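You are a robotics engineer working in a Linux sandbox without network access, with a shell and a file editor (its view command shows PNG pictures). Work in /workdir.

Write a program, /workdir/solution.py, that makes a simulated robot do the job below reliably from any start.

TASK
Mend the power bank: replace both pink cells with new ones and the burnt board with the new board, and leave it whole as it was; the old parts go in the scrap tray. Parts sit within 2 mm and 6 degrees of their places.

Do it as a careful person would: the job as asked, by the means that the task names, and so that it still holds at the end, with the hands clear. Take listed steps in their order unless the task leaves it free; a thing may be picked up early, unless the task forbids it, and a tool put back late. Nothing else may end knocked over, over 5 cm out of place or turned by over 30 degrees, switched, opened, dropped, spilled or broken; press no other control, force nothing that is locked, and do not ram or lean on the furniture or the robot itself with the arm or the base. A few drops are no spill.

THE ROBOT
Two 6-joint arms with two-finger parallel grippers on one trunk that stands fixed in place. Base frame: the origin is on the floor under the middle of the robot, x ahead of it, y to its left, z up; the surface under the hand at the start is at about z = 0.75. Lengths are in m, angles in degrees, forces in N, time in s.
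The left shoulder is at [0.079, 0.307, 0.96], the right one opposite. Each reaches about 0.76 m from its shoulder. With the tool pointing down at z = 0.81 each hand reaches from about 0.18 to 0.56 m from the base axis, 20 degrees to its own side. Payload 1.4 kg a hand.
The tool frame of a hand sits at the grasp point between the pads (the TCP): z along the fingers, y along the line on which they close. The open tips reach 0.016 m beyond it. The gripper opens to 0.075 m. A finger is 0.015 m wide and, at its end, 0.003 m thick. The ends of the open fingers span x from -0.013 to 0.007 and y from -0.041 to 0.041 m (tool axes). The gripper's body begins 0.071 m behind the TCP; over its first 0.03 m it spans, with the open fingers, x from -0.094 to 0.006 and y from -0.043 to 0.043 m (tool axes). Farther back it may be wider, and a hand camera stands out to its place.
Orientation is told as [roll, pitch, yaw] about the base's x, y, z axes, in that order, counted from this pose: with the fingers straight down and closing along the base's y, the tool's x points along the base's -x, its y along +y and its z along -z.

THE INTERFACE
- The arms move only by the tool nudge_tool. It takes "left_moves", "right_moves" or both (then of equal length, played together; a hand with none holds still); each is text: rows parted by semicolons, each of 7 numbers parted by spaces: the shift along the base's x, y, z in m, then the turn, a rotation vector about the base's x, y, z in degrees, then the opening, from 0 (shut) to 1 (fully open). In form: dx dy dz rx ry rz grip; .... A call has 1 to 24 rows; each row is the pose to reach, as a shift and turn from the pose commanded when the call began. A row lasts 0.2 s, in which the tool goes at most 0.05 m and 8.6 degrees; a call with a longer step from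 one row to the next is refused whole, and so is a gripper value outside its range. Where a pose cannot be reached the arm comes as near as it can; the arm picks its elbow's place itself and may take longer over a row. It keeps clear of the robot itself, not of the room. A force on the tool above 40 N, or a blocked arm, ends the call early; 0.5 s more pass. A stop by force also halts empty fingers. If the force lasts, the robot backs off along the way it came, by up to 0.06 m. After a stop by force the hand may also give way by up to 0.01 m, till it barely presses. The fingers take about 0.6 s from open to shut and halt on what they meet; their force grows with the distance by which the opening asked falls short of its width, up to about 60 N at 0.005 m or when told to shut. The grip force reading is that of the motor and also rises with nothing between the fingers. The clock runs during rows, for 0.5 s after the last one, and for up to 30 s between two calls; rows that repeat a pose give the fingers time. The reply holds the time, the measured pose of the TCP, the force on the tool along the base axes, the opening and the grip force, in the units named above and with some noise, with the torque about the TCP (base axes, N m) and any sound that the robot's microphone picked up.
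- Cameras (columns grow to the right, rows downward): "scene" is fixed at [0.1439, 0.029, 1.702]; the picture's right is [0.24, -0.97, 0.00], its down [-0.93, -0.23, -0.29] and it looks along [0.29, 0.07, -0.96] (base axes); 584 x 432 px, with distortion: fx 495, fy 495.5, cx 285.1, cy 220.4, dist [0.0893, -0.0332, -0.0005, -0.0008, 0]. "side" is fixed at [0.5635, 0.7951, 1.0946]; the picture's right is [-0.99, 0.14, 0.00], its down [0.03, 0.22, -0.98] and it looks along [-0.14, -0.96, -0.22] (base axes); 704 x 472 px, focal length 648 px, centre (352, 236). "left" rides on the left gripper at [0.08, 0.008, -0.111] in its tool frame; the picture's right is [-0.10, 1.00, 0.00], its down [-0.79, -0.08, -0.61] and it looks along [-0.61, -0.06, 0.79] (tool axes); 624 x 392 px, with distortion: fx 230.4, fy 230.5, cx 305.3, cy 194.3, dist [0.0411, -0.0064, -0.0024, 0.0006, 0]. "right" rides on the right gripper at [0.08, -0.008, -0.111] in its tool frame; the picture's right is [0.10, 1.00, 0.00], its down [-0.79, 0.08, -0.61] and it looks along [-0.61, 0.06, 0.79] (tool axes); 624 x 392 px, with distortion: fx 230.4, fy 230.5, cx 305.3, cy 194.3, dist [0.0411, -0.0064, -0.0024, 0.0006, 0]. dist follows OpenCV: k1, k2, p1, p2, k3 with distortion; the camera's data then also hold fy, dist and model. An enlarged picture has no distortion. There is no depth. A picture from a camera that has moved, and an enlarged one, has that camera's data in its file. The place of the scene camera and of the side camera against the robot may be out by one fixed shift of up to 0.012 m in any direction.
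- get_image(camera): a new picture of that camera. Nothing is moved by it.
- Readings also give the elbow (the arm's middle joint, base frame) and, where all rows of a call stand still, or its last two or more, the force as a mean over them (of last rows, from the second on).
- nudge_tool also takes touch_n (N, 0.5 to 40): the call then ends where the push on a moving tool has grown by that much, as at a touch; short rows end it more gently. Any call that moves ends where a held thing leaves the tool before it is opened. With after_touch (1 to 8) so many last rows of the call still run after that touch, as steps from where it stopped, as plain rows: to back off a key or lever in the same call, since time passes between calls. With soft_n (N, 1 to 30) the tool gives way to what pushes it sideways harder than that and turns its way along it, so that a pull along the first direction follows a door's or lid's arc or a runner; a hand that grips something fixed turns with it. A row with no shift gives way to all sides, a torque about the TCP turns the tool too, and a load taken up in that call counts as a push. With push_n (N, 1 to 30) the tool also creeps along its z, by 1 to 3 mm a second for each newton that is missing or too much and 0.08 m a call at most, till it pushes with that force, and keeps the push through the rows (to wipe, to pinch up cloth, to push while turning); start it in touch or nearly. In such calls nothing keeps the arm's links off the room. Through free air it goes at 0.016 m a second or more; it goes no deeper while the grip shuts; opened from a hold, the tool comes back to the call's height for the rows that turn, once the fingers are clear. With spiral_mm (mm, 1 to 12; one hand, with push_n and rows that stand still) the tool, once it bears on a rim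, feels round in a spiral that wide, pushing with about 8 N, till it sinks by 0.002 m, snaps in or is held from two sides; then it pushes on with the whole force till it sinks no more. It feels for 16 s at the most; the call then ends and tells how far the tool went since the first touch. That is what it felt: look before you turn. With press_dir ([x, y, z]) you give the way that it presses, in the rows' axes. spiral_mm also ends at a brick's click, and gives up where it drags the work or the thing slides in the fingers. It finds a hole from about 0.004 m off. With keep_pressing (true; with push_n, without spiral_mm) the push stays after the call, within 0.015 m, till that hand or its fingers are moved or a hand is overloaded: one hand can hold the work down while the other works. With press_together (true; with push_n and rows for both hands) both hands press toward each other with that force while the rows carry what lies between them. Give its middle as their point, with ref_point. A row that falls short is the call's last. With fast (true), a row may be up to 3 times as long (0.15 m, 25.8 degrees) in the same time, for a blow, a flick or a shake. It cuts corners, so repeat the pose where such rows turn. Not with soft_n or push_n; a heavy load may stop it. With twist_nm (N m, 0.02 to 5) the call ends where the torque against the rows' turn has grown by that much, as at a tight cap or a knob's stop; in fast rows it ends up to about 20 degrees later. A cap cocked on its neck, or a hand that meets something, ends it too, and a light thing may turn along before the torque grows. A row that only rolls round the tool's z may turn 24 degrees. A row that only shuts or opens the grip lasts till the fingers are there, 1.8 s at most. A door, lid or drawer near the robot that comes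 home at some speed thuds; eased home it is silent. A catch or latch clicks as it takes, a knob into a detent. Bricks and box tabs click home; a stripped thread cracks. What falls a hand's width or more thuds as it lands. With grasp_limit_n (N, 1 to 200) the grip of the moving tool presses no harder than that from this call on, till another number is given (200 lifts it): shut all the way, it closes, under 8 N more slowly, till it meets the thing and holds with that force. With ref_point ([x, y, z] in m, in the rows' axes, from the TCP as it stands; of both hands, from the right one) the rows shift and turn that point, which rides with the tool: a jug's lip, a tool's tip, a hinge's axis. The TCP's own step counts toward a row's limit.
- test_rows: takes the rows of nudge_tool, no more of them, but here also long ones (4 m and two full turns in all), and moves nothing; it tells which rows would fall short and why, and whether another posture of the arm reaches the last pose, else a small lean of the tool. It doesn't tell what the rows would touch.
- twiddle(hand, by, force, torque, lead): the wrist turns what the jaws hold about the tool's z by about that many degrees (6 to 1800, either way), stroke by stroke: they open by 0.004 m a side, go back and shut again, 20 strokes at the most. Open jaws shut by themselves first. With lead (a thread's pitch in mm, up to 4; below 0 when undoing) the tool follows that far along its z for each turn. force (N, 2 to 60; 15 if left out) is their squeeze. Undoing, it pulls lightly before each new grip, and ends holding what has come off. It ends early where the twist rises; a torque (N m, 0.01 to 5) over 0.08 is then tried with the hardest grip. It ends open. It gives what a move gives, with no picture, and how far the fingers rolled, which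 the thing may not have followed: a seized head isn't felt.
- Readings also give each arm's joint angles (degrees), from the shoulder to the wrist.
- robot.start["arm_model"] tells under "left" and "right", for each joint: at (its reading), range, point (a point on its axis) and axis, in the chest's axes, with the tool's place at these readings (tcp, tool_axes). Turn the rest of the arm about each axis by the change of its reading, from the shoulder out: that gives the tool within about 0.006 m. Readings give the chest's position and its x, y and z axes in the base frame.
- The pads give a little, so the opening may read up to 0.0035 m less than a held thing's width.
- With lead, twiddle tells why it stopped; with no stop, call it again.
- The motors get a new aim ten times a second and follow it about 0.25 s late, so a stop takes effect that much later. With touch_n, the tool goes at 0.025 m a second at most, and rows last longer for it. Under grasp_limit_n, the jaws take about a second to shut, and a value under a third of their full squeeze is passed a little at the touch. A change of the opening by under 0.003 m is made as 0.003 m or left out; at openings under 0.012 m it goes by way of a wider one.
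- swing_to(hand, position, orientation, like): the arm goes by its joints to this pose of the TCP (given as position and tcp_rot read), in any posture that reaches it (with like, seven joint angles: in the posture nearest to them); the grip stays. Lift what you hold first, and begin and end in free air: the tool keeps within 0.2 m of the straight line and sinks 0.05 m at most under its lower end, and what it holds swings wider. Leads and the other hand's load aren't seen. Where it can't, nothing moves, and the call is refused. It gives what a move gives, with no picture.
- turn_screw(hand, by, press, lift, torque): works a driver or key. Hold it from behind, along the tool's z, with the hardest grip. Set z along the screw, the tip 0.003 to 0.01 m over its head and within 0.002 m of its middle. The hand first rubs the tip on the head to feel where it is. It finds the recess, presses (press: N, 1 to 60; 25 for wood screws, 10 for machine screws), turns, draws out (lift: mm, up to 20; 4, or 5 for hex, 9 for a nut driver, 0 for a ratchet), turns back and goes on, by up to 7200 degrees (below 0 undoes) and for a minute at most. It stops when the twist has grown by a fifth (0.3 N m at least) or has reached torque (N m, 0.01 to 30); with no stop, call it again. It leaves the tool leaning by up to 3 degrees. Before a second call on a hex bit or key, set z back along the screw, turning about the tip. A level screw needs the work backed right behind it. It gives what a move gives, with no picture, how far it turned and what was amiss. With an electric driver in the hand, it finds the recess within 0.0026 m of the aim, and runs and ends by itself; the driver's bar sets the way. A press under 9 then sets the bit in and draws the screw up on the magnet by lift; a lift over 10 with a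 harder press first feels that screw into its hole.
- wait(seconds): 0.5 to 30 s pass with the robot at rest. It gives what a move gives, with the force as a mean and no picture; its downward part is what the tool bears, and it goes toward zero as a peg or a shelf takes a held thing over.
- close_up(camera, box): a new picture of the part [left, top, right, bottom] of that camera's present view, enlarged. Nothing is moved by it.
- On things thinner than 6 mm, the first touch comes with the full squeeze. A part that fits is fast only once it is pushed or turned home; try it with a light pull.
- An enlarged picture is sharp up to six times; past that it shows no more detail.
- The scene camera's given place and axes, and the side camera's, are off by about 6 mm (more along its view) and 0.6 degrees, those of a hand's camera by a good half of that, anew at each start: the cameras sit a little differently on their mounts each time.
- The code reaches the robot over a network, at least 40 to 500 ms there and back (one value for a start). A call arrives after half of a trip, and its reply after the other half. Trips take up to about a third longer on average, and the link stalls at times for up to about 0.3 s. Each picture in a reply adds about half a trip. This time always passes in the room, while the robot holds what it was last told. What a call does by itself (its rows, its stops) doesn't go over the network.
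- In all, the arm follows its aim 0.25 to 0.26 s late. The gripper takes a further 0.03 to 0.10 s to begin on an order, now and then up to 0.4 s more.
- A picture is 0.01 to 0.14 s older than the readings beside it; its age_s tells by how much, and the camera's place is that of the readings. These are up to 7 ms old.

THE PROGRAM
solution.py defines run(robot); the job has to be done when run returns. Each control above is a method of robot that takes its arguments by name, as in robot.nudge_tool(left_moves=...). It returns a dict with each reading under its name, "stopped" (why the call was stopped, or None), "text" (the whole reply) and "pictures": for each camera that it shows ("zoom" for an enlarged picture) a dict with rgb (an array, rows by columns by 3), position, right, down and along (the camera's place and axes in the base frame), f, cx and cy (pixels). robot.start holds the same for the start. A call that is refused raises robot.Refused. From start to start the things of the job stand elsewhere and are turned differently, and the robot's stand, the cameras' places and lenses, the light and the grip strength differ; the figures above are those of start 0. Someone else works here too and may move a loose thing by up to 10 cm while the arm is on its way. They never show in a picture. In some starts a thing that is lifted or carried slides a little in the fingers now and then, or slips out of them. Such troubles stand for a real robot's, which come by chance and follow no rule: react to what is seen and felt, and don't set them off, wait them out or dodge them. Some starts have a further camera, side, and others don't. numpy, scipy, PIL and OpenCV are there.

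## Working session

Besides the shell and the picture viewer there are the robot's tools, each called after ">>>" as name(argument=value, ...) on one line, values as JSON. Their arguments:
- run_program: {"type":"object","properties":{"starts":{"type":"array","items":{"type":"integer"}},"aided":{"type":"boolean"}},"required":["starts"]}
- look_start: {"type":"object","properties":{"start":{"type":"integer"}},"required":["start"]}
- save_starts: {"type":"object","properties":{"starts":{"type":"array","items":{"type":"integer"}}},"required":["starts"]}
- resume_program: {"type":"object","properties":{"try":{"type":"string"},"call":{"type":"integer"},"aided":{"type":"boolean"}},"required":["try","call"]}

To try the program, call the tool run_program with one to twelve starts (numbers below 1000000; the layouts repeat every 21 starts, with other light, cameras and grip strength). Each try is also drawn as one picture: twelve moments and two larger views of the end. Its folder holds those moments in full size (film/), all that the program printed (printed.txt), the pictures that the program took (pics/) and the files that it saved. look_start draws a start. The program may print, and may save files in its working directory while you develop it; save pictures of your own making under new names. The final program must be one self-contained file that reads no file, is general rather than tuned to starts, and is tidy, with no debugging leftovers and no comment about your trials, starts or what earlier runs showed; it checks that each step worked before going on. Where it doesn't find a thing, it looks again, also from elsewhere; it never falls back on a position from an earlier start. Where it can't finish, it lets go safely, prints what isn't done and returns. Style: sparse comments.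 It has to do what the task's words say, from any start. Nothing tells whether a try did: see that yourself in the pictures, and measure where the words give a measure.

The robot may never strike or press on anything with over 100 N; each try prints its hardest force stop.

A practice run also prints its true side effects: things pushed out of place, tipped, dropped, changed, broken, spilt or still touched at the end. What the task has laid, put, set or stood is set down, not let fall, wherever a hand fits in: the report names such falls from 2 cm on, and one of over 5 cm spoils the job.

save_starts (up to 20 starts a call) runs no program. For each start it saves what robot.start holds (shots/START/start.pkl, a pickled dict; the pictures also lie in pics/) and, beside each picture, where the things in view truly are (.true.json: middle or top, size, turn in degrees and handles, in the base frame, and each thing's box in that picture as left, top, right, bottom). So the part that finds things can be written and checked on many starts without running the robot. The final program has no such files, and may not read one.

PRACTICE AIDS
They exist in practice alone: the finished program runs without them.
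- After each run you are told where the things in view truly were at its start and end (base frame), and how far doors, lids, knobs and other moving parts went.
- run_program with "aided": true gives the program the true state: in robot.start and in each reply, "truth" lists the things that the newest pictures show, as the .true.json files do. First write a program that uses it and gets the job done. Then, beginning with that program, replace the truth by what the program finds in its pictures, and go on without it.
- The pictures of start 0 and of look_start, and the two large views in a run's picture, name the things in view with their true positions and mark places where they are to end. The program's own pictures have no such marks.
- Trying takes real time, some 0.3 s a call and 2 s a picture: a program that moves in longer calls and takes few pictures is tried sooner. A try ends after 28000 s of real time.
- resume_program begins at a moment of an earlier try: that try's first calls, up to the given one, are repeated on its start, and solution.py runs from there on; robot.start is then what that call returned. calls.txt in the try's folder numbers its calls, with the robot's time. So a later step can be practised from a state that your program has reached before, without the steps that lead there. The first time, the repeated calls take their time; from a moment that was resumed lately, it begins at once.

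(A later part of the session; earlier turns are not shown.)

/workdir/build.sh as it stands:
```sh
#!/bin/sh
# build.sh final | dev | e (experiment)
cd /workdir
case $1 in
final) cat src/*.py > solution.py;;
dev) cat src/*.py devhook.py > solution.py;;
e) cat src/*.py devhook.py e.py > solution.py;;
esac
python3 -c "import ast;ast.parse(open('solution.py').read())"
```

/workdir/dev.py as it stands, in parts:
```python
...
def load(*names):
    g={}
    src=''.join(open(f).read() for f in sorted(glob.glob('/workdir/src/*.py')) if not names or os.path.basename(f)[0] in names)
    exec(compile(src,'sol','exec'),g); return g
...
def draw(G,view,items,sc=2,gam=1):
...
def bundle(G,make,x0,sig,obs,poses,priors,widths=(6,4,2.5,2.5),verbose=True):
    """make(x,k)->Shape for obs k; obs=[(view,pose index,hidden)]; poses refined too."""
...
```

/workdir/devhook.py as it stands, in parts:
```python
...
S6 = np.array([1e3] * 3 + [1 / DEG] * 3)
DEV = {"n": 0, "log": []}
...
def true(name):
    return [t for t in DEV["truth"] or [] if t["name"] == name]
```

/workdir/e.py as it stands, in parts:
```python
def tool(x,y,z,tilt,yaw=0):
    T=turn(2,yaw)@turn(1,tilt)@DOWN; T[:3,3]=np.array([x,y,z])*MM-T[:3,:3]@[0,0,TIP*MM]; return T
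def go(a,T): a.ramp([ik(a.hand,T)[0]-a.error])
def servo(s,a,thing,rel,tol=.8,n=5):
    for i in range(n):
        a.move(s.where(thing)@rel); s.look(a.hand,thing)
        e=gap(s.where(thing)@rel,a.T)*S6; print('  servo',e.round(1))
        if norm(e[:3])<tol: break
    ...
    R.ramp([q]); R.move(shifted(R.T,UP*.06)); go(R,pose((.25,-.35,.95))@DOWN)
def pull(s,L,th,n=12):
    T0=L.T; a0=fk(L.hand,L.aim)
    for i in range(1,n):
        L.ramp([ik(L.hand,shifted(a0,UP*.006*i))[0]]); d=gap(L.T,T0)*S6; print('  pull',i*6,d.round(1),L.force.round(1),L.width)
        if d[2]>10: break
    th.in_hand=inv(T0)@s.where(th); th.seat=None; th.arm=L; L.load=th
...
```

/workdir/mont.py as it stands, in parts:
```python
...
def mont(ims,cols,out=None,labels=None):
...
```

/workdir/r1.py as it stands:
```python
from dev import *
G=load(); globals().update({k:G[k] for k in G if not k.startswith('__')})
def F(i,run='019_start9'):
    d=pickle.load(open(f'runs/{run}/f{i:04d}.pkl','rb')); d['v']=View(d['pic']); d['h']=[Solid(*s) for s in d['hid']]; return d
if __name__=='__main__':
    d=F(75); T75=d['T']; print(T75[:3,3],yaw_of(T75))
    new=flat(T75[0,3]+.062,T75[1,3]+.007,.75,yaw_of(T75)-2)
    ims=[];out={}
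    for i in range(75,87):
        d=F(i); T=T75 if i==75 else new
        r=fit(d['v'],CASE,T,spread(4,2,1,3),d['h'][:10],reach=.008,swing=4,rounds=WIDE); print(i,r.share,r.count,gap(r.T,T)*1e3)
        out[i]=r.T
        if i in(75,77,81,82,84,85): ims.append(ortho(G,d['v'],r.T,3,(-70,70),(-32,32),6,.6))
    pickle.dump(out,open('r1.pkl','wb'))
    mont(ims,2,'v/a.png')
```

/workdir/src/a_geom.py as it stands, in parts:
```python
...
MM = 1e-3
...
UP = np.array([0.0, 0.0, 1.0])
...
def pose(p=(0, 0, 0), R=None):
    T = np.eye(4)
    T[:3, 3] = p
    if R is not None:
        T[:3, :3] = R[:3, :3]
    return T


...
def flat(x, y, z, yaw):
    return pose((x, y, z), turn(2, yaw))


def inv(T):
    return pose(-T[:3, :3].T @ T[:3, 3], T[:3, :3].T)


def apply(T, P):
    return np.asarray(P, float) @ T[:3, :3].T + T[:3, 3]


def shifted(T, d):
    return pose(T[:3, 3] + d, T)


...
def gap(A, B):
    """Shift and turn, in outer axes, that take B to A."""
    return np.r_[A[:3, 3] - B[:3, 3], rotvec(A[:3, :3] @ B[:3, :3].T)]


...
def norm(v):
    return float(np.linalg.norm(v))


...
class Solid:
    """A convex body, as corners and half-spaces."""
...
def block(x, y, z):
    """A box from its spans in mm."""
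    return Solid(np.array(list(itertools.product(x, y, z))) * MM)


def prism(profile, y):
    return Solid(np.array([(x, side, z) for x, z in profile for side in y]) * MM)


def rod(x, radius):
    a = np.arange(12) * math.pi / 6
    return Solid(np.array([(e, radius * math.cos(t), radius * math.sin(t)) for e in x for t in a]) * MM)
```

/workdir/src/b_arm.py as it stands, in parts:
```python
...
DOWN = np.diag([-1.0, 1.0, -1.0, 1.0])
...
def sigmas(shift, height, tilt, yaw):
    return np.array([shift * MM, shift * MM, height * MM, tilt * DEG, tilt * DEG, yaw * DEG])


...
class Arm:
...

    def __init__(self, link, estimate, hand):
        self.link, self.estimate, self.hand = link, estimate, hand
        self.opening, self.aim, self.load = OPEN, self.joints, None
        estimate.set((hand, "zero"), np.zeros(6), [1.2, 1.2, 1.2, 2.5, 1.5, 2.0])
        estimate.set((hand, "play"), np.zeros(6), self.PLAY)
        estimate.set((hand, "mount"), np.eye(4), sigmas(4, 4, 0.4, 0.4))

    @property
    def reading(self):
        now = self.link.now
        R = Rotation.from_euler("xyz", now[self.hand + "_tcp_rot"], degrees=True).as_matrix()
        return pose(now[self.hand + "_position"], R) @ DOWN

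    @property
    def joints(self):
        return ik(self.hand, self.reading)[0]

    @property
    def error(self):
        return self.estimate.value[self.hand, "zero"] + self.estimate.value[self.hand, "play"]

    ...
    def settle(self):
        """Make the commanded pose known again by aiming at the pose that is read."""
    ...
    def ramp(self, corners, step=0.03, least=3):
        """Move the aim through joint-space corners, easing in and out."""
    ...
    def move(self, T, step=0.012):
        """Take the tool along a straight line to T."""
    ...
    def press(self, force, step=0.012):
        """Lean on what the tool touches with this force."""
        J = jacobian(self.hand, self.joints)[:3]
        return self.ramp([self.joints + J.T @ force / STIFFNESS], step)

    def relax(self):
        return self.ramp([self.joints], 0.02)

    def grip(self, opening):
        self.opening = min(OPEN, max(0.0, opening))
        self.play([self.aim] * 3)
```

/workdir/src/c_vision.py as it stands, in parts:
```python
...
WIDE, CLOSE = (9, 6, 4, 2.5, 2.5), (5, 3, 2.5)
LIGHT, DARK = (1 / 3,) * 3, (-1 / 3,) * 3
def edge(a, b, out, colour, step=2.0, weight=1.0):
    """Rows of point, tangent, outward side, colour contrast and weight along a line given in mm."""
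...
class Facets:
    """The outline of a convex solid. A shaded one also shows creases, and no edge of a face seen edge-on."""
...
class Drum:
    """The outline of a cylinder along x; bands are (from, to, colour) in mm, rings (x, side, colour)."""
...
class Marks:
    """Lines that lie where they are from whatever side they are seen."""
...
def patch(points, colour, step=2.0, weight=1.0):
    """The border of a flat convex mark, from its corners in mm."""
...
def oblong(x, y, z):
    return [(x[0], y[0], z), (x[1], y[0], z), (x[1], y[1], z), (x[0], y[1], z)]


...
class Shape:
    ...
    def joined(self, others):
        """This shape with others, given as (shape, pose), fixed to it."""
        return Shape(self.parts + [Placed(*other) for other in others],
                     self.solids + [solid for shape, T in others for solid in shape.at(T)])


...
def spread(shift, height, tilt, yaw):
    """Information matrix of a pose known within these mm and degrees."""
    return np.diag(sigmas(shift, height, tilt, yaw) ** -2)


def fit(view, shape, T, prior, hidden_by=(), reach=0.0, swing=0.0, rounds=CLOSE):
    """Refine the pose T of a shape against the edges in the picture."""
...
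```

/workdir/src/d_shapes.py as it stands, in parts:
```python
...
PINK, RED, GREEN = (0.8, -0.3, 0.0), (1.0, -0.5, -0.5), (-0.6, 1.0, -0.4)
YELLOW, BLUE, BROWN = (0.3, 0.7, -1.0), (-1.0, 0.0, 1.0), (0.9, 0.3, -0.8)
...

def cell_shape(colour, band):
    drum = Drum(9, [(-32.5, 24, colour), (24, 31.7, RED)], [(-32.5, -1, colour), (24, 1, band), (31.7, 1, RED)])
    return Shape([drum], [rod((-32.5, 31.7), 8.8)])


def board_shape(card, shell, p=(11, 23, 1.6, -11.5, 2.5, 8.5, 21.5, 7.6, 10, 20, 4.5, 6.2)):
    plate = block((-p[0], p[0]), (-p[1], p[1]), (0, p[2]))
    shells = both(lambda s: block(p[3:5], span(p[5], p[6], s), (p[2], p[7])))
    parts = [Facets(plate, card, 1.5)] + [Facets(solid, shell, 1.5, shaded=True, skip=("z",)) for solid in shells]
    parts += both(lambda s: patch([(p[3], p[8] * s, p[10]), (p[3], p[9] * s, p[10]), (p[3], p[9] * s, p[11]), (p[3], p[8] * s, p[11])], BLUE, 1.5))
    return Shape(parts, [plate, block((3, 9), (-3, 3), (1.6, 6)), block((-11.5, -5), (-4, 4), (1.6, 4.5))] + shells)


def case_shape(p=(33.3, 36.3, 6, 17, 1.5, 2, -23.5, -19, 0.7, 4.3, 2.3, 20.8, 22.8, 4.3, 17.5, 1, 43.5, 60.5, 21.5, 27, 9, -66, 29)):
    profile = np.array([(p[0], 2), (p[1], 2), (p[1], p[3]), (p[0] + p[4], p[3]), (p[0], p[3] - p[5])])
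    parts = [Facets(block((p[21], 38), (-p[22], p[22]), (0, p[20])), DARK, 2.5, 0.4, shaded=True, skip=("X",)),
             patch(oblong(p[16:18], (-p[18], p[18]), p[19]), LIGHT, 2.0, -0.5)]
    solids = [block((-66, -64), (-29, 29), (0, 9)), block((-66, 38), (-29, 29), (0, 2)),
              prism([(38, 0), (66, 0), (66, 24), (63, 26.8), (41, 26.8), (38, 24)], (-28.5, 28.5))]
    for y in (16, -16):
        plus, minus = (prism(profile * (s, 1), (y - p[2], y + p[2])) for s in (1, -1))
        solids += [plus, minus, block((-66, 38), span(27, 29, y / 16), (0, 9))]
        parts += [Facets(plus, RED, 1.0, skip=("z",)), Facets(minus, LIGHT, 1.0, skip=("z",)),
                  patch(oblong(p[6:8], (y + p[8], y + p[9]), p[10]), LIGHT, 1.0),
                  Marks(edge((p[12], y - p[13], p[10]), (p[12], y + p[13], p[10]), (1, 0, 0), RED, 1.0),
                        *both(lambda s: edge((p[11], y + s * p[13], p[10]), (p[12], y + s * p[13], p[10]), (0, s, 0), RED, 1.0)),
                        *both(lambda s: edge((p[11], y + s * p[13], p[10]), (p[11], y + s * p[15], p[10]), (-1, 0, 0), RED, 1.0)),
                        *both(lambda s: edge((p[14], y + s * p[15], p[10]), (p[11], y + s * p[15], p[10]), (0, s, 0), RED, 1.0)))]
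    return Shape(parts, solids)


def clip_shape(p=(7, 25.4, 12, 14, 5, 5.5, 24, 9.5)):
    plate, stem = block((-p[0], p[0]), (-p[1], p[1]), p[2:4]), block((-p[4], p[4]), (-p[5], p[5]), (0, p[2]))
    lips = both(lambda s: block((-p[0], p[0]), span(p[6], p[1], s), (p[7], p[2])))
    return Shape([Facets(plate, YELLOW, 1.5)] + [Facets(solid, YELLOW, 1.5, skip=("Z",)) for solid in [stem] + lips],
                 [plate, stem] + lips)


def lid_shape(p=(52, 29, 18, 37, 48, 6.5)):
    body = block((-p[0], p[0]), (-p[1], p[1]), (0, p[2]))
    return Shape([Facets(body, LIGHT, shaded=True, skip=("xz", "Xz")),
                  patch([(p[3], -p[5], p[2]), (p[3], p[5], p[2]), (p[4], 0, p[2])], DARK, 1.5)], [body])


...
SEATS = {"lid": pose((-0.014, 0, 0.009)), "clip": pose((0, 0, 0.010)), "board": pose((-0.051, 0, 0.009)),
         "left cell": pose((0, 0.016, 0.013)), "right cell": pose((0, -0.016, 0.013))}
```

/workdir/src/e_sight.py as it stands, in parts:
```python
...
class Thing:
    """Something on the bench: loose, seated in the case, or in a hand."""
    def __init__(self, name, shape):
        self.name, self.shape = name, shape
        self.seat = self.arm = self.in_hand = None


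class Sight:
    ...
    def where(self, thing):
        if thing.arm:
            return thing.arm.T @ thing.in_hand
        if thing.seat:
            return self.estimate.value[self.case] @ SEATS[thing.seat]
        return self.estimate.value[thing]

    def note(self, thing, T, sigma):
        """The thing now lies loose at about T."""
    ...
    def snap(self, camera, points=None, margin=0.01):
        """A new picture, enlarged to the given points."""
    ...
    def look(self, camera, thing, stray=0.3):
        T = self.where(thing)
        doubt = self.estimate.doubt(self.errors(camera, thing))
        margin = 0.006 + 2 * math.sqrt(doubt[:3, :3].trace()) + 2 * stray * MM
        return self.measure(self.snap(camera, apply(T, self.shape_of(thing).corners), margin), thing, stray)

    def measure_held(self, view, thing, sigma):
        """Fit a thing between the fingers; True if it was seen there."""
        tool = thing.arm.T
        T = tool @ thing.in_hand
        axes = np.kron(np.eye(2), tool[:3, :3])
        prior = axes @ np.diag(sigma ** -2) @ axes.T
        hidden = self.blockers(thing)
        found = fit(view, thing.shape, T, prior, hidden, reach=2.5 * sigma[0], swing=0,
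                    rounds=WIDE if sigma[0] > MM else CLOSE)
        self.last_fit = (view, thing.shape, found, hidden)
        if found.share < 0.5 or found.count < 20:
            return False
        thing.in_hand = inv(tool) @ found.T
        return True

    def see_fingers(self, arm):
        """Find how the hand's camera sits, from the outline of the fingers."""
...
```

View /workdir/v/a.png

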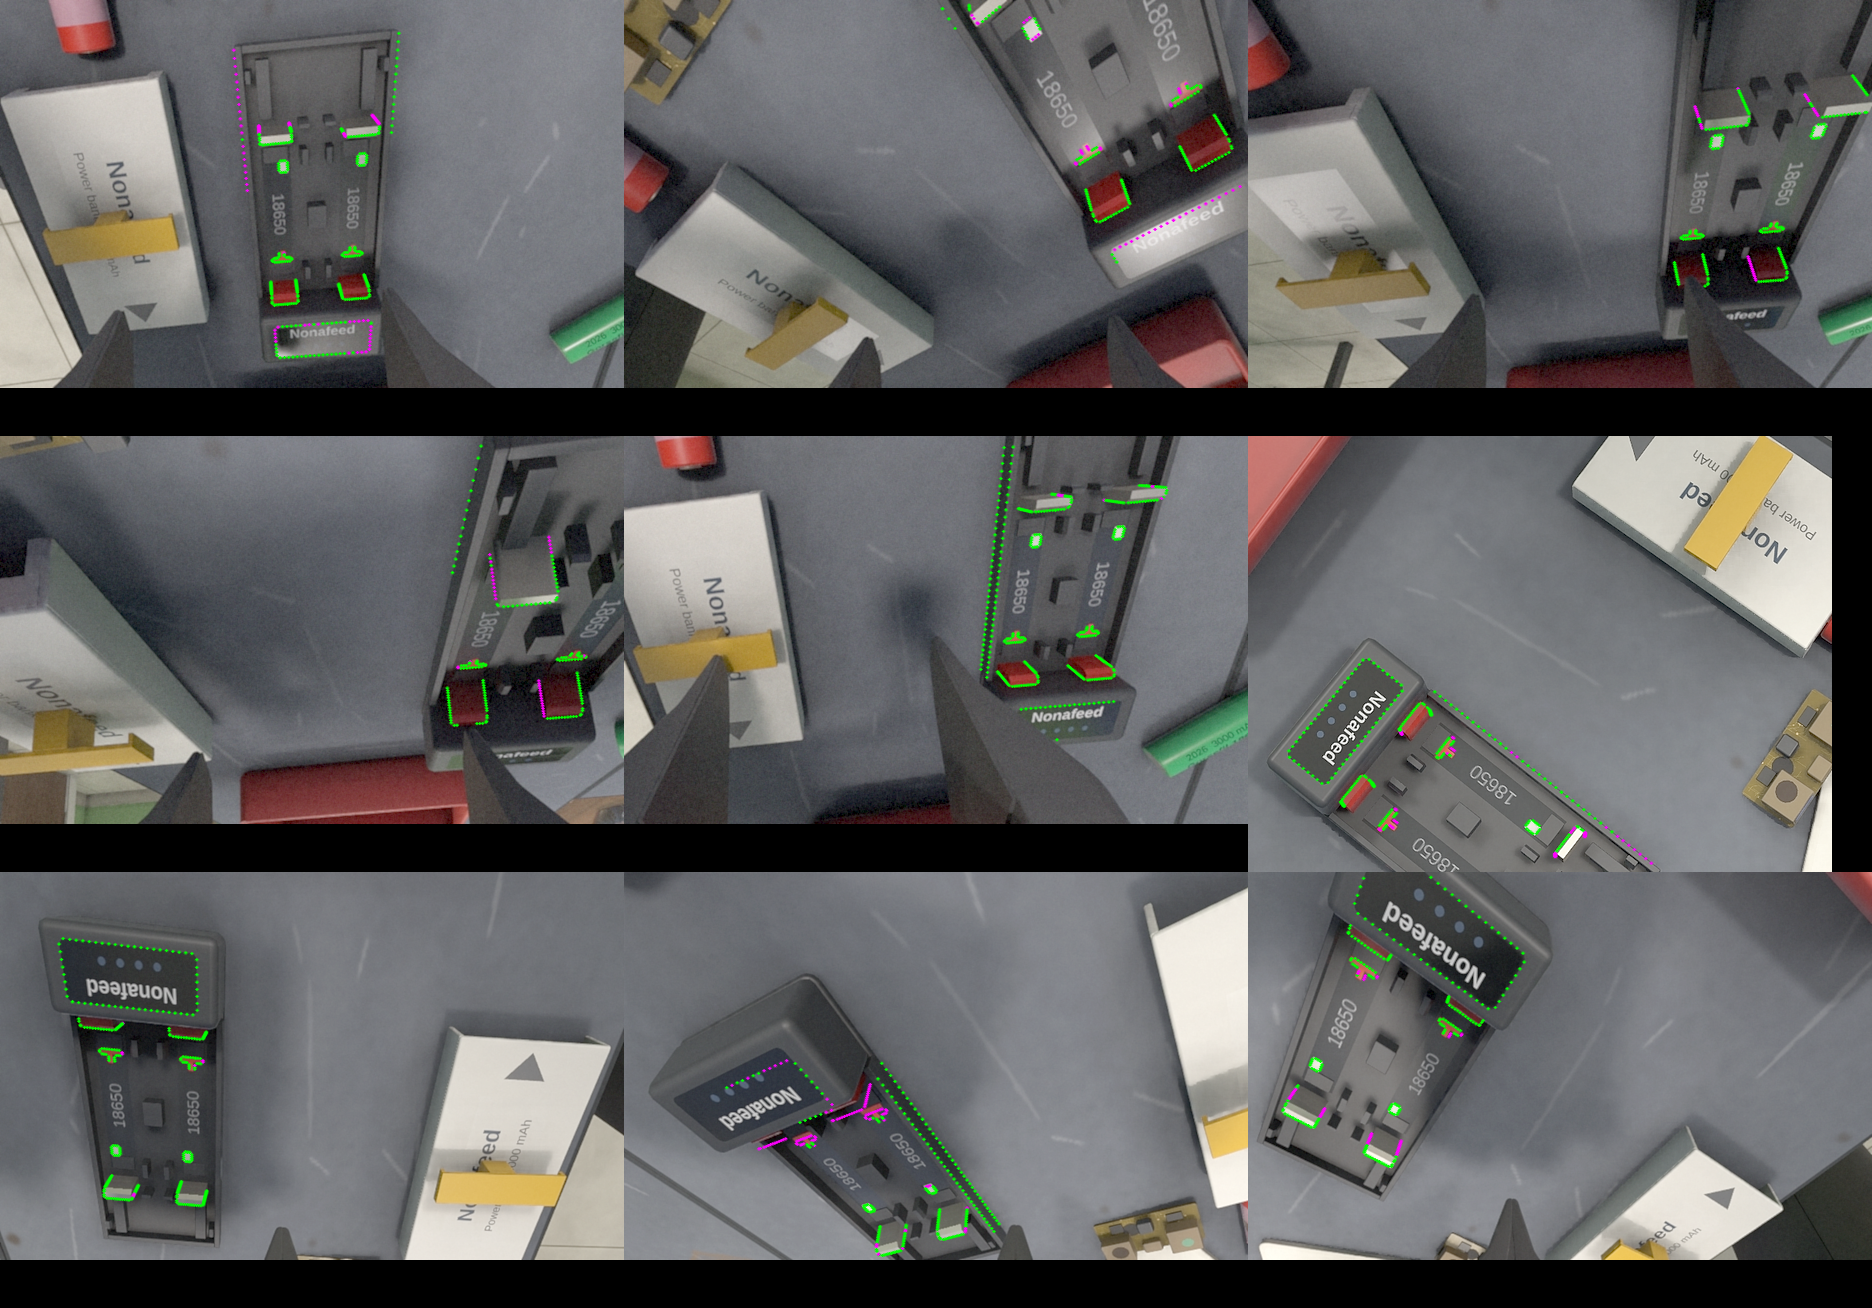

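```bash
cd /workdir && python3 - <<'E'
s=open('src/d_shapes.py').read()
s=s.replace("(33.3, 36.3, 6, 17, 1.5, 2, -23.5, -19, 0.7, 4.3, 2.3, 20.8, 22.8, 4.3, 17.5, 1, 43.5, 60.5, 21.5, 27, 9, -66, 29)","(32.8, 36.6, 5.9, 17.8, 1.4, 2, -22.5, -17.9, 0.9, 4.5, 3.3, 20.6, 22.6, 4.4, 17.5, 1.1, 42.8, 60.5, 21.5, 26.8, 8.6, -65.5, 28.7)")
s=s.replace('''def cell_shape(colour, band):
    drum = Drum(9, [(-32.5, 24, colour), (24, 31.7, RED)], [(-32.5, -1, colour), (24, 1, band), (31.7, 1, RED)])''','''def cell_shape(colour, band, p=(9, -32.5, 24, 31.7)):
    drum = Drum(p[0], [(p[1], p[2], colour), (p[2], p[3], RED)], [(p[1], -1, colour), (p[2], 1, band), (p[3], 1, RED)])''')
s=s.replace("p=(7, 25.4, 12, 14, 5, 5.5, 24, 9.5)","p=(7, 25.4, 12, 14, 6.5, 5.5, 24, 9.5)")
open('src/d_shapes.py','w').write(s)
E
cat > r4.py <<'E'
from r1 import *
out=pickle.load(open('r1.pkl','rb'))
dflt=lambda f:list(f.__defaults__[0])
groups=dict(case=dflt(case_shape),clip=dflt(clip_shape),board=dflt(board_shape),cell=dflt(cell_shape),lid=dflt(lid_shape),seat=[-14,9,10,-51,9,0,16,13])
x0=np.concatenate(list(groups.values())); off=np.cumsum([0]+[len(v) for v in groups.values()]); sl={k:slice(off[i],off[i+1]) for i,k in enumerate(groups)}
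sig=np.ones(len(x0))*1.; sig[sl['seat']]=[.3,.3,.5,.4,.4,.1,.1,.1]; sig[sl['cell']]=[.2,.2,1,1]
ids=[6,8,9,15,20,21,22,23,24,27,28,33,36,37,38,39,46,47,48,50,59,60,61,62,63,71,72,73,74,75,78,79,81,82,84,85]
D=[F(i) for i in ids]
import functools
cache={}
def make(x,k):
    d=D[k]; n=d['name'].split(':')[1]; p={g:tuple(x[s]) for g,s in sl.items()}
    lid=lambda:lid_shape(p['lid']); clip=lambda:clip_shape(p['clip']); board=lambda:board_shape(BROWN,LIGHT,p['board']); cell=lambda:cell_shape(PINK,(0,.3,.7),p['cell'])
    mk={'lid':lid,'clip':clip,'b':board,'c1':cell,'c2':cell}
    if n in mk: return mk[n]()
    s=np.array(p['seat'])*MM
    seats={'lid':pose((s[0],0,s[1])),'clip':pose((0,0,s[2])),'board':pose((s[3],0,s[4])),'left cell':pose((s[5],s[6],s[7])),'right cell':pose((s[5],-s[6],s[7]))}
    S=[t for t in d['seats'] if t[1]=='lid'] or d['seats']
    return case_shape(p['case']).joined([(mk[a](),seats[b]) for a,b in S])
poses=[]
for k,(i,d) in enumerate(zip(ids,D)):
    if i>=75: d['h']=d['h'][:10]
    r=fit(d['v'],make(x0,k),out.get(i,d['T']),spread(3,2,1.5,3),d['h'],reach=.003,rounds=WIDE); poses.append(r.T); print(i,d['name'],'%.2f'%r.share,end='; ')
x,sd,poses=bundle(G,make,x0,sig,[(d['v'],j,d['h']) for j,d in enumerate(D)],poses,[spread(5,3,2,3)]*len(D),widths=(6,4,3,2.5,2.5))
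for g,s in sl.items(): print(g,x[s].round(1).tolist(),'\n    ',sd[s].round(1).tolist())
ims=[draw(G,d['v'],[(make(x,k),T,d['h'])],1,.6) for k,(d,T) in enumerate(zip(D,poses))]
mont([ims[ids.index(i)] for i in(9,21,24,36,37,38,47,59,60)],3,'v/a.png')
E
time python3 r4.py
```

```text
6 measure:power bank 0.83; 8 measure:power bank 0.80; 9 measure:power bank 0.93; 15 measure:power bank 0.86; 20 measure:power bank 0.81; 21 measure_held:lid 0.83; 22 measure:lid 0.89; 23 measure:power bank 0.71; 24 measure:power bank 0.73; 27 measure:power bank 0.69; 28 measure:power bank 0.74; 33 measure:power bank 0.74; 36 measure:power bank 0.73; 37 measure_held:clip 0.76; 38 measure:clip 0.91; 39 measure:power bank 0.74; 46 measure:power bank 0.71; 47 measure_held:b 0.44; 48 measure:power bank 0.83; 50 measure:power bank 0.80; 59 measure:power bank 0.73; 60 measure_held:c1 1.00; 61 measure:power bank 0.74; 62 measure:c1 0.98; 63 measure:power bank 0.81; 71 measure:power bank 0.70; 72 measure_held:c2 0.94; 73 measure:power bank 0.84; 74 measure:c2 0.95; 75 measure:power bank 0.77; 78 measure:power bank 0.85; 79 measure:power bank 0.79; 81 measure:power bank 0.71; 82 measure:power bank 0.94; 84 measure:power bank 0.79; 85 measure:power bank 0.83; w 6 median miss 0.46 11895
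w 4 median miss 0.29 9727
w 3 median miss 0.27 10384
w 2.5 median miss 0.24 10245
w 2.5 median miss 0.24 10356
case [32.7, 36.5, 6.0, 17.7, 1.4, 2.2, -22.5, -17.9, 1.0, 4.6, 3.2, 20.6, 22.6, 4.5, 17.5, 1.1, 42.6, 60.2, 21.6, 26.5, 8.3, -65.4, 28.5] 
     [0.1, 0.1, 0.0, 0.1, 0.1, 0.2, 0.1, 0.1, 0.1, 0.1, 0.1, 0.1, 0.1, 0.1, 1.0, 0.1, 0.1, 0.1, 0.0, 0.1, 0.1, 0.1, 0.0]
clip [6.7, 25.1, 12.4, 13.9, 6.8, 5.3, 23.8, 9.4] 
     [0.1, 0.0, 0.2, 0.2, 0.1, 0.0, 0.1, 0.2]
board [10.5, 22.3, 2.4, -10.7, 2.9, 8.4, 21.3, 7.6, 9.4, 20.0, 4.5, 6.5] 
     [0.0, 0.0, 0.1, 0.1, 0.1, 0.0, 0.0, 0.1, 0.1, 0.1, 0.1, 0.1]
cell [9.0, -31.7, 23.6, 31.0] 
     [0.0, 0.1, 0.1, 0.1]
lid [51.6, 28.7, 17.4, 38.0, 48.0, 8.2] 
     [0.1, 0.0, 0.2, 0.1, 0.2, 0.2]
seat [-13.8, 8.7, 9.8, -50.3, 8.7, 0.2, 16.0, 12.9] 
     [0.1, 0.2, 0.2, 0.1, 0.1, 0.1, 0.0, 0.1]
real	2m15.939s
user	2m31.763s
sys	0m0.673s
```

View /workdir/v/a.png

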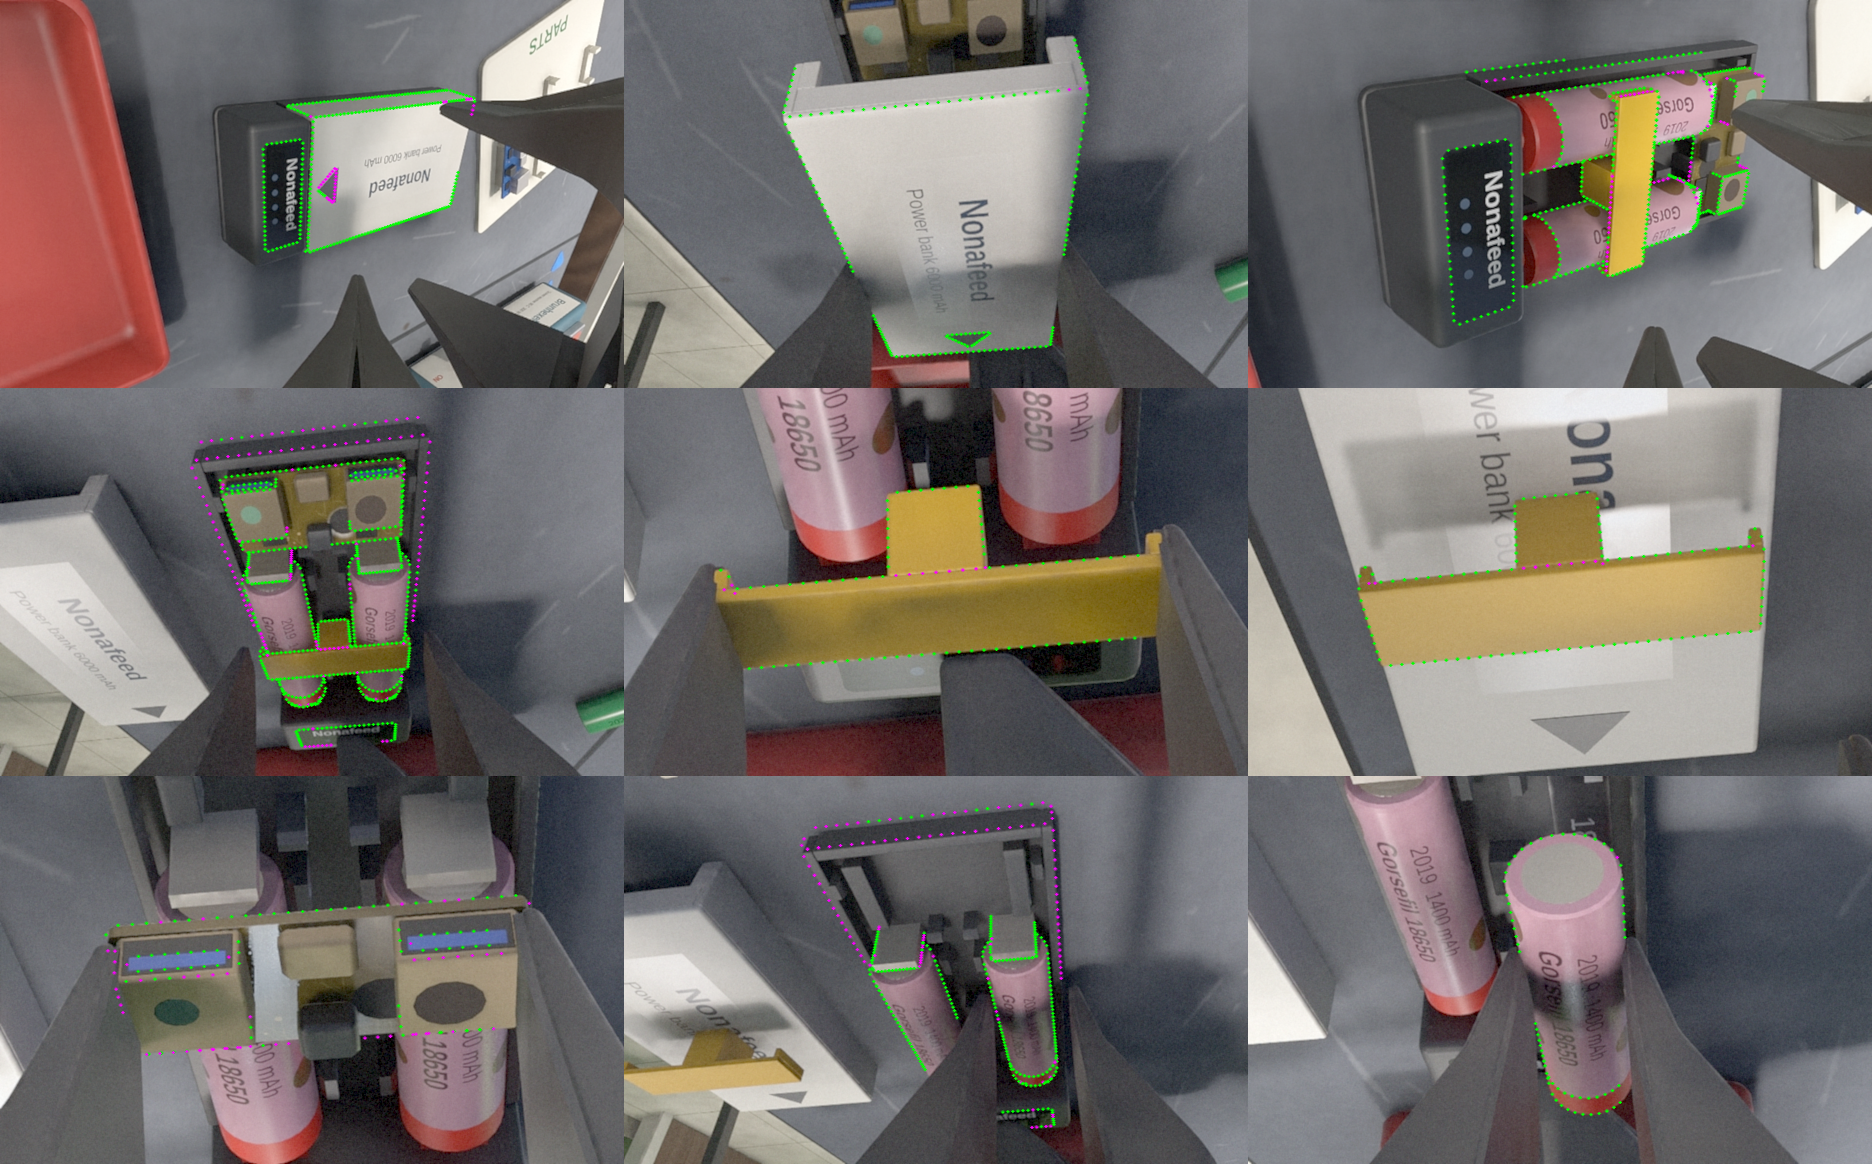

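```bash
cd /workdir && cat > src/d_shapes.py <<'E'


# ---------------------------------------------------------------- what the things look like (mm)

TABLE = 0.75
PINK, RED, GREEN = (0.8, -0.3, 0.0), (1.0, -0.5, -0.5), (-0.6, 1.0, -0.4)
YELLOW, BLUE, BROWN = (0.3, 0.7, -1.0), (-1.0, 0.0, 1.0), (0.9, 0.3, -0.8)


def both(make):
    return [make(1), make(-1)]


def span(a, b, side):
    return tuple(sorted((a * side, b * side)))


@functools.lru_cache(None)
def finger_shape(width):
    front = np.array([(4.1, 2.67, 16), (4.57, 7.57, -12.1), (4.96, 18.95, -40)])
    back = np.array([(-6.1, 0, 16), (-19.1, 0, 1.6), (-31.2, 0, -18)])
    lines, solids = [], []
    for s in (1, -1):
        def put(P):
            return (np.asarray(P, float) + (0, width / 2, 0)) * (1, s, 1)
        for i in (0, 1):
            lines.append(edge(*put(front[i:i + 2]), (0, s, 0), DARK, 1.5))
            if width > 40:
                lines.append(edge(*put(back[i:i + 2]), (0, -s, 0), DARK, 1.5, 0.5))
        lines.append(edge(*put([(4.1, 0, 16), (4.1, 1.6, 16)]), (0.7, 0, 0.7), DARK, 0.4, 2))
        for ends in (((16, -6, 2.7), (-12, -34, 7.6)), ((-12, -34, 7.6), (-62, -96, 27))):
            solids.append(Solid(put([(x, y, z) for z, rear, thick in ends for x in (5, rear) for y in (0, thick)]) * MM))
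    solids.append(block((-96, 12), (-50, 50), (-200, -68)))
    return Shape([Marks(*lines)], solids)


def cell_shape(colour, band):
    drum = Drum(9, [(-31.7, 23.6, colour), (23.6, 31, RED)], [(-31.7, -1, colour), (23.6, 1, band), (31, 1, RED)])
    return Shape([drum], [rod((-31.7, 31), 8.8)])


def board_shape(card, p=(10.6, 22.5, 2, -10.7, 2.9, 8.4, 21.3, 7.6, 9.4, 20, 4.5, 6.5)):
    plate = block((-p[0], p[0]), (-p[1], p[1]), (0, p[2]))
    shells = both(lambda s: block(p[3:5], span(p[5], p[6], s), (p[2], p[7])))
    parts = [Facets(plate, card, 1.5)] + [Facets(solid, LIGHT, 1.5, shaded=True, skip=("z",)) for solid in shells]
    parts += both(lambda s: patch([(p[3], p[8] * s, p[10]), (p[3], p[9] * s, p[10]), (p[3], p[9] * s, p[11]), (p[3], p[8] * s, p[11])], BLUE, 1.5))
    return Shape(parts, [plate, block((3, 9), (-3, 3), (1.6, 6)), block((-11, -5), (-4, 4), (1.6, 4.5))] + shells)


def case_shape():
    profile = np.array([(32.7, 2), (36.5, 2), (36.5, 17.7), (34.1, 17.7), (32.7, 15.5)])
    parts = [patch(oblong((42.6, 60.2), (-21.6, 21.6), 26.5), LIGHT, 2.0, -0.5)]
    solids = [block((-66, -64), (-29, 29), (0, 8.5)), block((-66, 38), (-29, 29), (0, 2)),
              prism([(38, 0), (66, 0), (66, 24), (63, 26.4), (41, 26.4), (38, 24)], (-28.5, 28.5))]
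    for y in (16, -16):
        plus, minus = (prism(profile * (s, 1), (y - 6, y + 6)) for s in (1, -1))
        solids += [plus, minus, block((-66, 38), span(27, 29, y / 16), (0, 8.5))]
        parts += [Facets(plus, RED, 1.0, skip=("z",)), Facets(minus, LIGHT, 1.0, skip=("z",)),
                  patch(oblong((-22.5, -17.9), (y + 1, y + 4.6), 3.2), LIGHT, 1.0),
                  patch(oblong((20.6, 22.6), (y - 4.5, y + 4.5), 3.2), RED, 1.0)]
    return Shape(parts, solids)


def clip_shape():
    plate, stem = block((-6.7, 6.7), (-25.1, 25.1), (12.4, 13.9)), block((-6.8, 6.8), (-5.3, 5.3), (0, 12.4))
    lips = both(lambda s: block((-6.7, 6.7), span(23.8, 25.1, s), (9.4, 12.4)))
    return Shape([Facets(plate, YELLOW, 1.5)] + [Facets(solid, YELLOW, 1.5, skip=("Z",)) for solid in [stem] + lips],
                 [plate, stem] + lips)


def lid_shape():
    body = block((-51.7, 51.7), (-28.7, 28.7), (0, 17.6))
    return Shape([Facets(body, LIGHT, shaded=True, skip=("xz", "Xz")),
                  patch([(38, -8.2, 17.6), (38, 8.2, 17.6), (48, 0, 17.6)], DARK, 1.5)], [body])


CASE, CLIP, LID = case_shape(), clip_shape(), lid_shape()
OLD_CELL, NEW_CELL = cell_shape(PINK, (0, 0.3, 0.7)), cell_shape(GREEN, (-0.7, 0.7, 0))
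OLD_BOARD, NEW_BOARD = board_shape(BROWN), board_shape(BLUE)
SEATS = {"lid": pose((-0.0139, 0, 0.0087)), "clip": pose((0, 0, 0.0098)), "board": pose((-0.0504, 0, 0.0087)),
         "left cell": pose((0.0002, 0.016, 0.0129)), "right cell": pose((0.0002, -0.016, 0.0129))}
E
python3 - <<'E'
s=open('/workdir/src/e_sight.py').read()
s=s.replace('''        self.seat = self.arm = self.in_hand = None
''','''        self.seat = self.arm = self.before_camera = None

    @property
    def in_hand(self):
        return self.arm.mount @ self.before_camera

    def taken(self, arm, in_hand):
        self.seat, self.arm, arm.load = None, arm, self
        self.before_camera = inv(arm.mount) @ in_hand
''')
s=s.replace("thing.in_hand = inv(tool) @ found.T","thing.taken(thing.arm, inv(tool) @ found.T)")
open('/workdir/src/e_sight.py','w').write(s)
s=open('/workdir/src/b_arm.py').read()
s=s.replace('''    @property
    def width(self):''','''    @property
    def mount(self):
        return self.estimate.value[self.hand, "mount"]

    @property
    def width(self):''')
open('/workdir/src/b_arm.py','w').write(s)
s=open('/workdir/e.py').read()
open('/workdir/e_teardown.py','w').write(s)
s=s[:s.index('def pull')]+'''
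def find(s,name,shape,z,k=0,near=None):
    ts=true(name)
    if near is not None: ts=sorted(ts,key=lambda t:norm(np.array(t['centre'][:2])-near))
    t=ts[k]; th=Thing(name,shape); s.note(th,flat(*t['centre'][:2],z,t['yaw']),sigmas(3,1,1,3)); return th
def pick(s,L,th,rel,op,zs):
    L.grip(op); go(L,shifted(s.where(th)@rel,UP*.06)); s.look(L.hand,th,2)
    for z in zs: servo(s,L,th,shifted(rel,UP*z*MM),1.,2)
    L.grip(0); print('grip',L.width); th.taken(L,inv(L.T)@s.where(th)); L.move(shifted(L.T,UP*.04))
    held(s,th,sigmas(2,2,4,3))
def held(s,th,sg):
    a=th.in_hand; s.measure_held(s.snap(th.arm.hand,apply(s.where(th),th.shape.corners),.004),th,sg); print('in hand moved',gap(th.in_hand,a)*S6)
def off(s,th,seat): return gap(inv(s.where(s.case))@s.where(th),SEATS[seat])*S6
def insert(s,L,th,seat,zs,forces,d=(0,0,0)):
    goal=lambda z:s.where(s.case)@shifted(SEATS[seat],UP*z*MM+np.array(d)*MM)@inv(th.in_hand)
    go(L,goal(45)); s.look(L.hand,s.case,2)
    for z in zs:
        for i in range(3 if z==zs[1] else 1):
            L.move(goal(z),.006); s.look(L.hand,s.case); print('  at',z,off(s,th,seat),L.force)
    held(s,th,sigmas(1,1,2,2)); print('  before press',off(s,th,seat)); q=L.joints
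    for f in forces:
        L.press(-f*UP); s.look(L.hand,s.case,1); held(s,th,sigmas(1,1,2,2)); print('  pressed',f,off(s,th,seat),L.force,DEV['calls'])
    L.ramp([q]); L.relax()
    L.grip(L.width+7); th.seat=seat; th.arm=None; L.load=None
    L.move(shifted(L.T,UP*.04)); s.look(L.hand,s.case,1)
    c=true('power bank case')[0]; C=flat(*c['centre'][:2],TABLE,c['yaw'])
    print('TRUE',[(t['name'],(apply(inv(C),t['centre'])*1e3).round(0),t['yaw']-c['yaw'],t['tilt']) for t in true(th.name)])
def run(robot):
    s=Sight(robot); DEV['keep']=1; L,R=s.arms['left'],s.arms['right']
    for a in(L,R): a.settle()
    go(R,pose((.25,-.35,.95))@DOWN); s.snap('scene')
    print([(t['name'],t.get('centre'),t.get('yaw'),t.get('tilt')) for t in DEV['truth']])
    t=true('power bank case')[0]; s.note(s.case,flat(*t['centre'][:2],TABLE,t['yaw']),sigmas(3,.2,.1,2))
    B=find(s,'new board',NEW_BOARD,.762); c1=find(s,'new green cell',NEW_CELL,.759,0,(.28,.1)); c2=find(s,'pink cell',OLD_CELL,.759,0,(.33,.05)) if true('pink cell') else None
    s.see_fingers(L); L.grip(25); s.see_fingers(L); L.grip(75)
    s.look('scene',s.case); C=lambda:s.where(s.case)
    for rel in(tool(0,0,110,-20),tool(20,0,90,-30,20),tool(0,0,60,-20)): go(L,C()@rel); s.look('left',s.case)
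    pick(s,L,B,tool(-3,0,1,-20),58,(20,10,0))
    insert(s,L,B,'board',(25,12,8,5,2,0,-2),(5,10,20))
    print('CALLS',DEV['calls'])
'''
open('/workdir/e.py','w').write(s)
E
./build.sh e; tail -3 runs/019_start9/calls.txt
```

```text
241 270.7 s close_up
242 274.7 s nudge_tool
243 274.8 s close_up
```

>>> resume_program(try="019_start9", call=232, aided=true)

```text
start 9: the program ran to its end; ended at 322 s after 72 calls; force stops 0; side effects: none; picture: runs/020_start9/film.png
truly, at the start (base frame, m): power bank case middle [0.412, -0.057, 0.763], turned -92.0 degrees; new board middle [0.439, 0.094, 0.766], turned -70.0 degrees; new green cell middle [0.559, -0.13, 0.759], turned 34.0 degrees; new green cell middle [0.282, 0.107, 0.759], turned -116.0 degrees; white power bank lid middle [0.412, -0.043, 0.768], turned -92.0 degrees; burnt board middle [0.413, -0.006, 0.763], turned -92.0 degrees; scrap tray top [0.405, -0.215, 0.754], turned -90.0 degrees; red scrap tray middle [0.405, -0.215, 0.765], turned -90.0 degrees; white spares tray middle [0.414, 0.128, 0.756], turned -70.0 degrees; large water bottle middle [0.638, -0.371, 0.907], turned -50.0 degrees; blue bottle cap middle [0.638, -0.371, 1.061], turned -50.0 degrees; warmer switch middle [0.587, 0.064, 0.783], slid to -0.0 (shut 0.0, open 0.016)
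truly, at the end (base frame, m): power bank case middle [0.474, -0.048, 0.763], turned -94.0 degrees; new board middle [0.472, 0.006, 0.764], turned -91.0 degrees; new green cell middle [0.559, -0.13, 0.759], turned 34.0 degrees; new green cell middle [0.282, 0.107, 0.759], turned -116.0 degrees; yellow cell clip middle [0.327, -0.029, 0.775], turned -90.0 degrees; white power bank lid middle [0.326, -0.031, 0.759], turned -92.0 degrees; pink cell middle [0.339, 0.053, 0.759], turned -92.0 degrees; pink cell middle [0.525, 0.104, 0.759], turned -93.0 degrees; burnt board middle [0.387, 0.039, 0.757], turned -92.0 degrees; scrap tray top [0.405, -0.215, 0.754], turned -90.0 degrees; warmer switch middle [0.587, 0.064, 0.783], slid to -0.0 (shut 0.0, open 0.016); white spares tray middle [0.414, 0.128, 0.756], turned -70.0 degrees; screen warmer middle [0.67, 0.13, 0.785], turned -90.0 degrees; red scrap tray middle [0.405, -0.215, 0.765], turned -90.0 degrees; blue opening pick middle [0.589, 0.285, 0.75], turned -81.0 degrees; white glue spreader middle [0.75, -0.111, 0.753], turned -82.0 degrees
truly, parts that move: warmer switch slides from 0 (shut) to 16 (open) mm: -0 at the start, -0 to -0 on the way, -0 at the end

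   fit 16 c41 left measure:power bank 0.77 164 [-0.2  0.1 -1.2  0.3  0.2 -0.1]
  at 25 [-1.37  0.56 26.34  0.21 -0.06  0.02] [-0.06 -0.13  0.08]
   fit 17 c43 left measure:power bank 0.83 148 [ 0.1  0.  -1.4  0.3  0.1  0. ]
  at 12 [-0.16 -1.19 12.59 -0.14 -0.05 -0.13] [ 0.1  -0.2  -0.62]
   fit 18 c45 left measure:power bank 0.84 150 [-0.1 -0.4 -0.6  0.1  0.1 -0. ]
  at 12 [ 0.3  -0.34 12.46  0.1  -0.05 -0.03] [ 0.07 -0.04  0.15]
   fit 19 c47 left measure:power bank 0.84 149 [ 0.6  0.5 -0.8  0.2  0.1 -0.1]
  at 12 [-0.54  0.25 11.36  0.02  0.01  0.45] [-0.16  0.14  0.59]
   fit 20 c49 left measure:power bank 0.83 146 [ 0.2  0.1 -0.5  0.1  0.1 -0.1]
  at 8 [ 0.67 -0.02  9.15  0.15 -0.01  0.26] [-0.03 -0.14  0.17]
   fit 21 c51 left measure:power bank 0.80 174 [ 0.1  0.5 -0.6  0.1 -0.3  0.6]
  at 5 [ 0.77  0.32  4.95 -0.11 -0.13 -0.75] [ 0.07 -0.1  -0.83]
   fit 22 c53 left measure:power bank 0.76 175 [ 0.6  0.2 -0.2  0.  -0.2  0.4]
  at 2 [-0.56 -0.69  2.01 -0.38 -0.03 -0.32] [ 0.4  -0.05 -0.92]
   fit 23 c55 left measure:power bank 0.76 178 [-1.  -0.5 -0.8  0.2 -0.3 -0.1]
  at 0 [ 0.2   0.49  0.92  0.18 -0.18 -0.11] [0.25 0.19 0.08]
   fit 24 c57 left measure:power bank 0.74 173 [ 0.3  0.3 -0.5  0.1 -0.3  0.1]
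  at -2 [-0.31  0.62  1.32  0.03 -0.1   0.27] [ 0.39 -0.04 -1.  ]
   fit 25 c58 left measure_held:new board 0.75 125 [-0.1  0.5  0.1 -0.3 -0.1 -0. ]
in hand moved [ 0.44 -0.08 -0.22 -0.09 -0.33  0.08]
  before press [-0.8   0.54  1.38  0.13 -0.43  0.23]
   fit 26 c60 left measure:power bank 0.74 170 [-0.1  0.8 -0.6  0.1 -0.1  0. ]
   fit 27 c61 left measure_held:new board 0.76 127 [ 0.3  0.1  0.3 -0.   0.1 -0.1]
in hand moved [-0.02  0.3  -0.32  0.14 -0.02  0.05]
  pressed 5 [-0.86  0.62  1.21 -0.18 -0.47  0.16] [ 0.05 -0.01 -4.95] 61
   fit 28 c63 left measure:power bank 0.75 173 [-0.7  0.9 -0.9  0.2 -0.1 -0. ]
   fit 29 c64 left measure_held:new board 0.75 126 [-0.2  0.3 -0.3  0.1 -0.   0. ]
in hand moved [ 0.37 -0.22  0.22 -0.06  0.14 -0.03]
  pressed 10 [-0.54  0.49  0.69 -0.42 -0.47  0.45] [  0.11   0.04 -10.19] 64
   fit 30 c66 left measure:power bank 0.72 168 [-1.3  1.  -2.2  0.5 -0.1  0. ]
   fit 31 c67 left measure_held:new board 0.73 120 [ 0.1 -0.3  0.3 -0.2  0.1  0.1]
in hand moved [-0.44  0.06 -0.19  0.04 -0.18 -0.06]
  pressed 20 [-0.16  0.44 -0.19 -0.92 -0.77  0.64] [ -0.01   0.11 -19.61] 67
   fit 32 c72 left measure:power bank 0.52 242 [ 2.2 -2.   0.9  0.   0.1 -1.8]
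TRUE [('new board', array([-54.,  -6.,  14.]), 3.0, 3)]
CALLS 72
```

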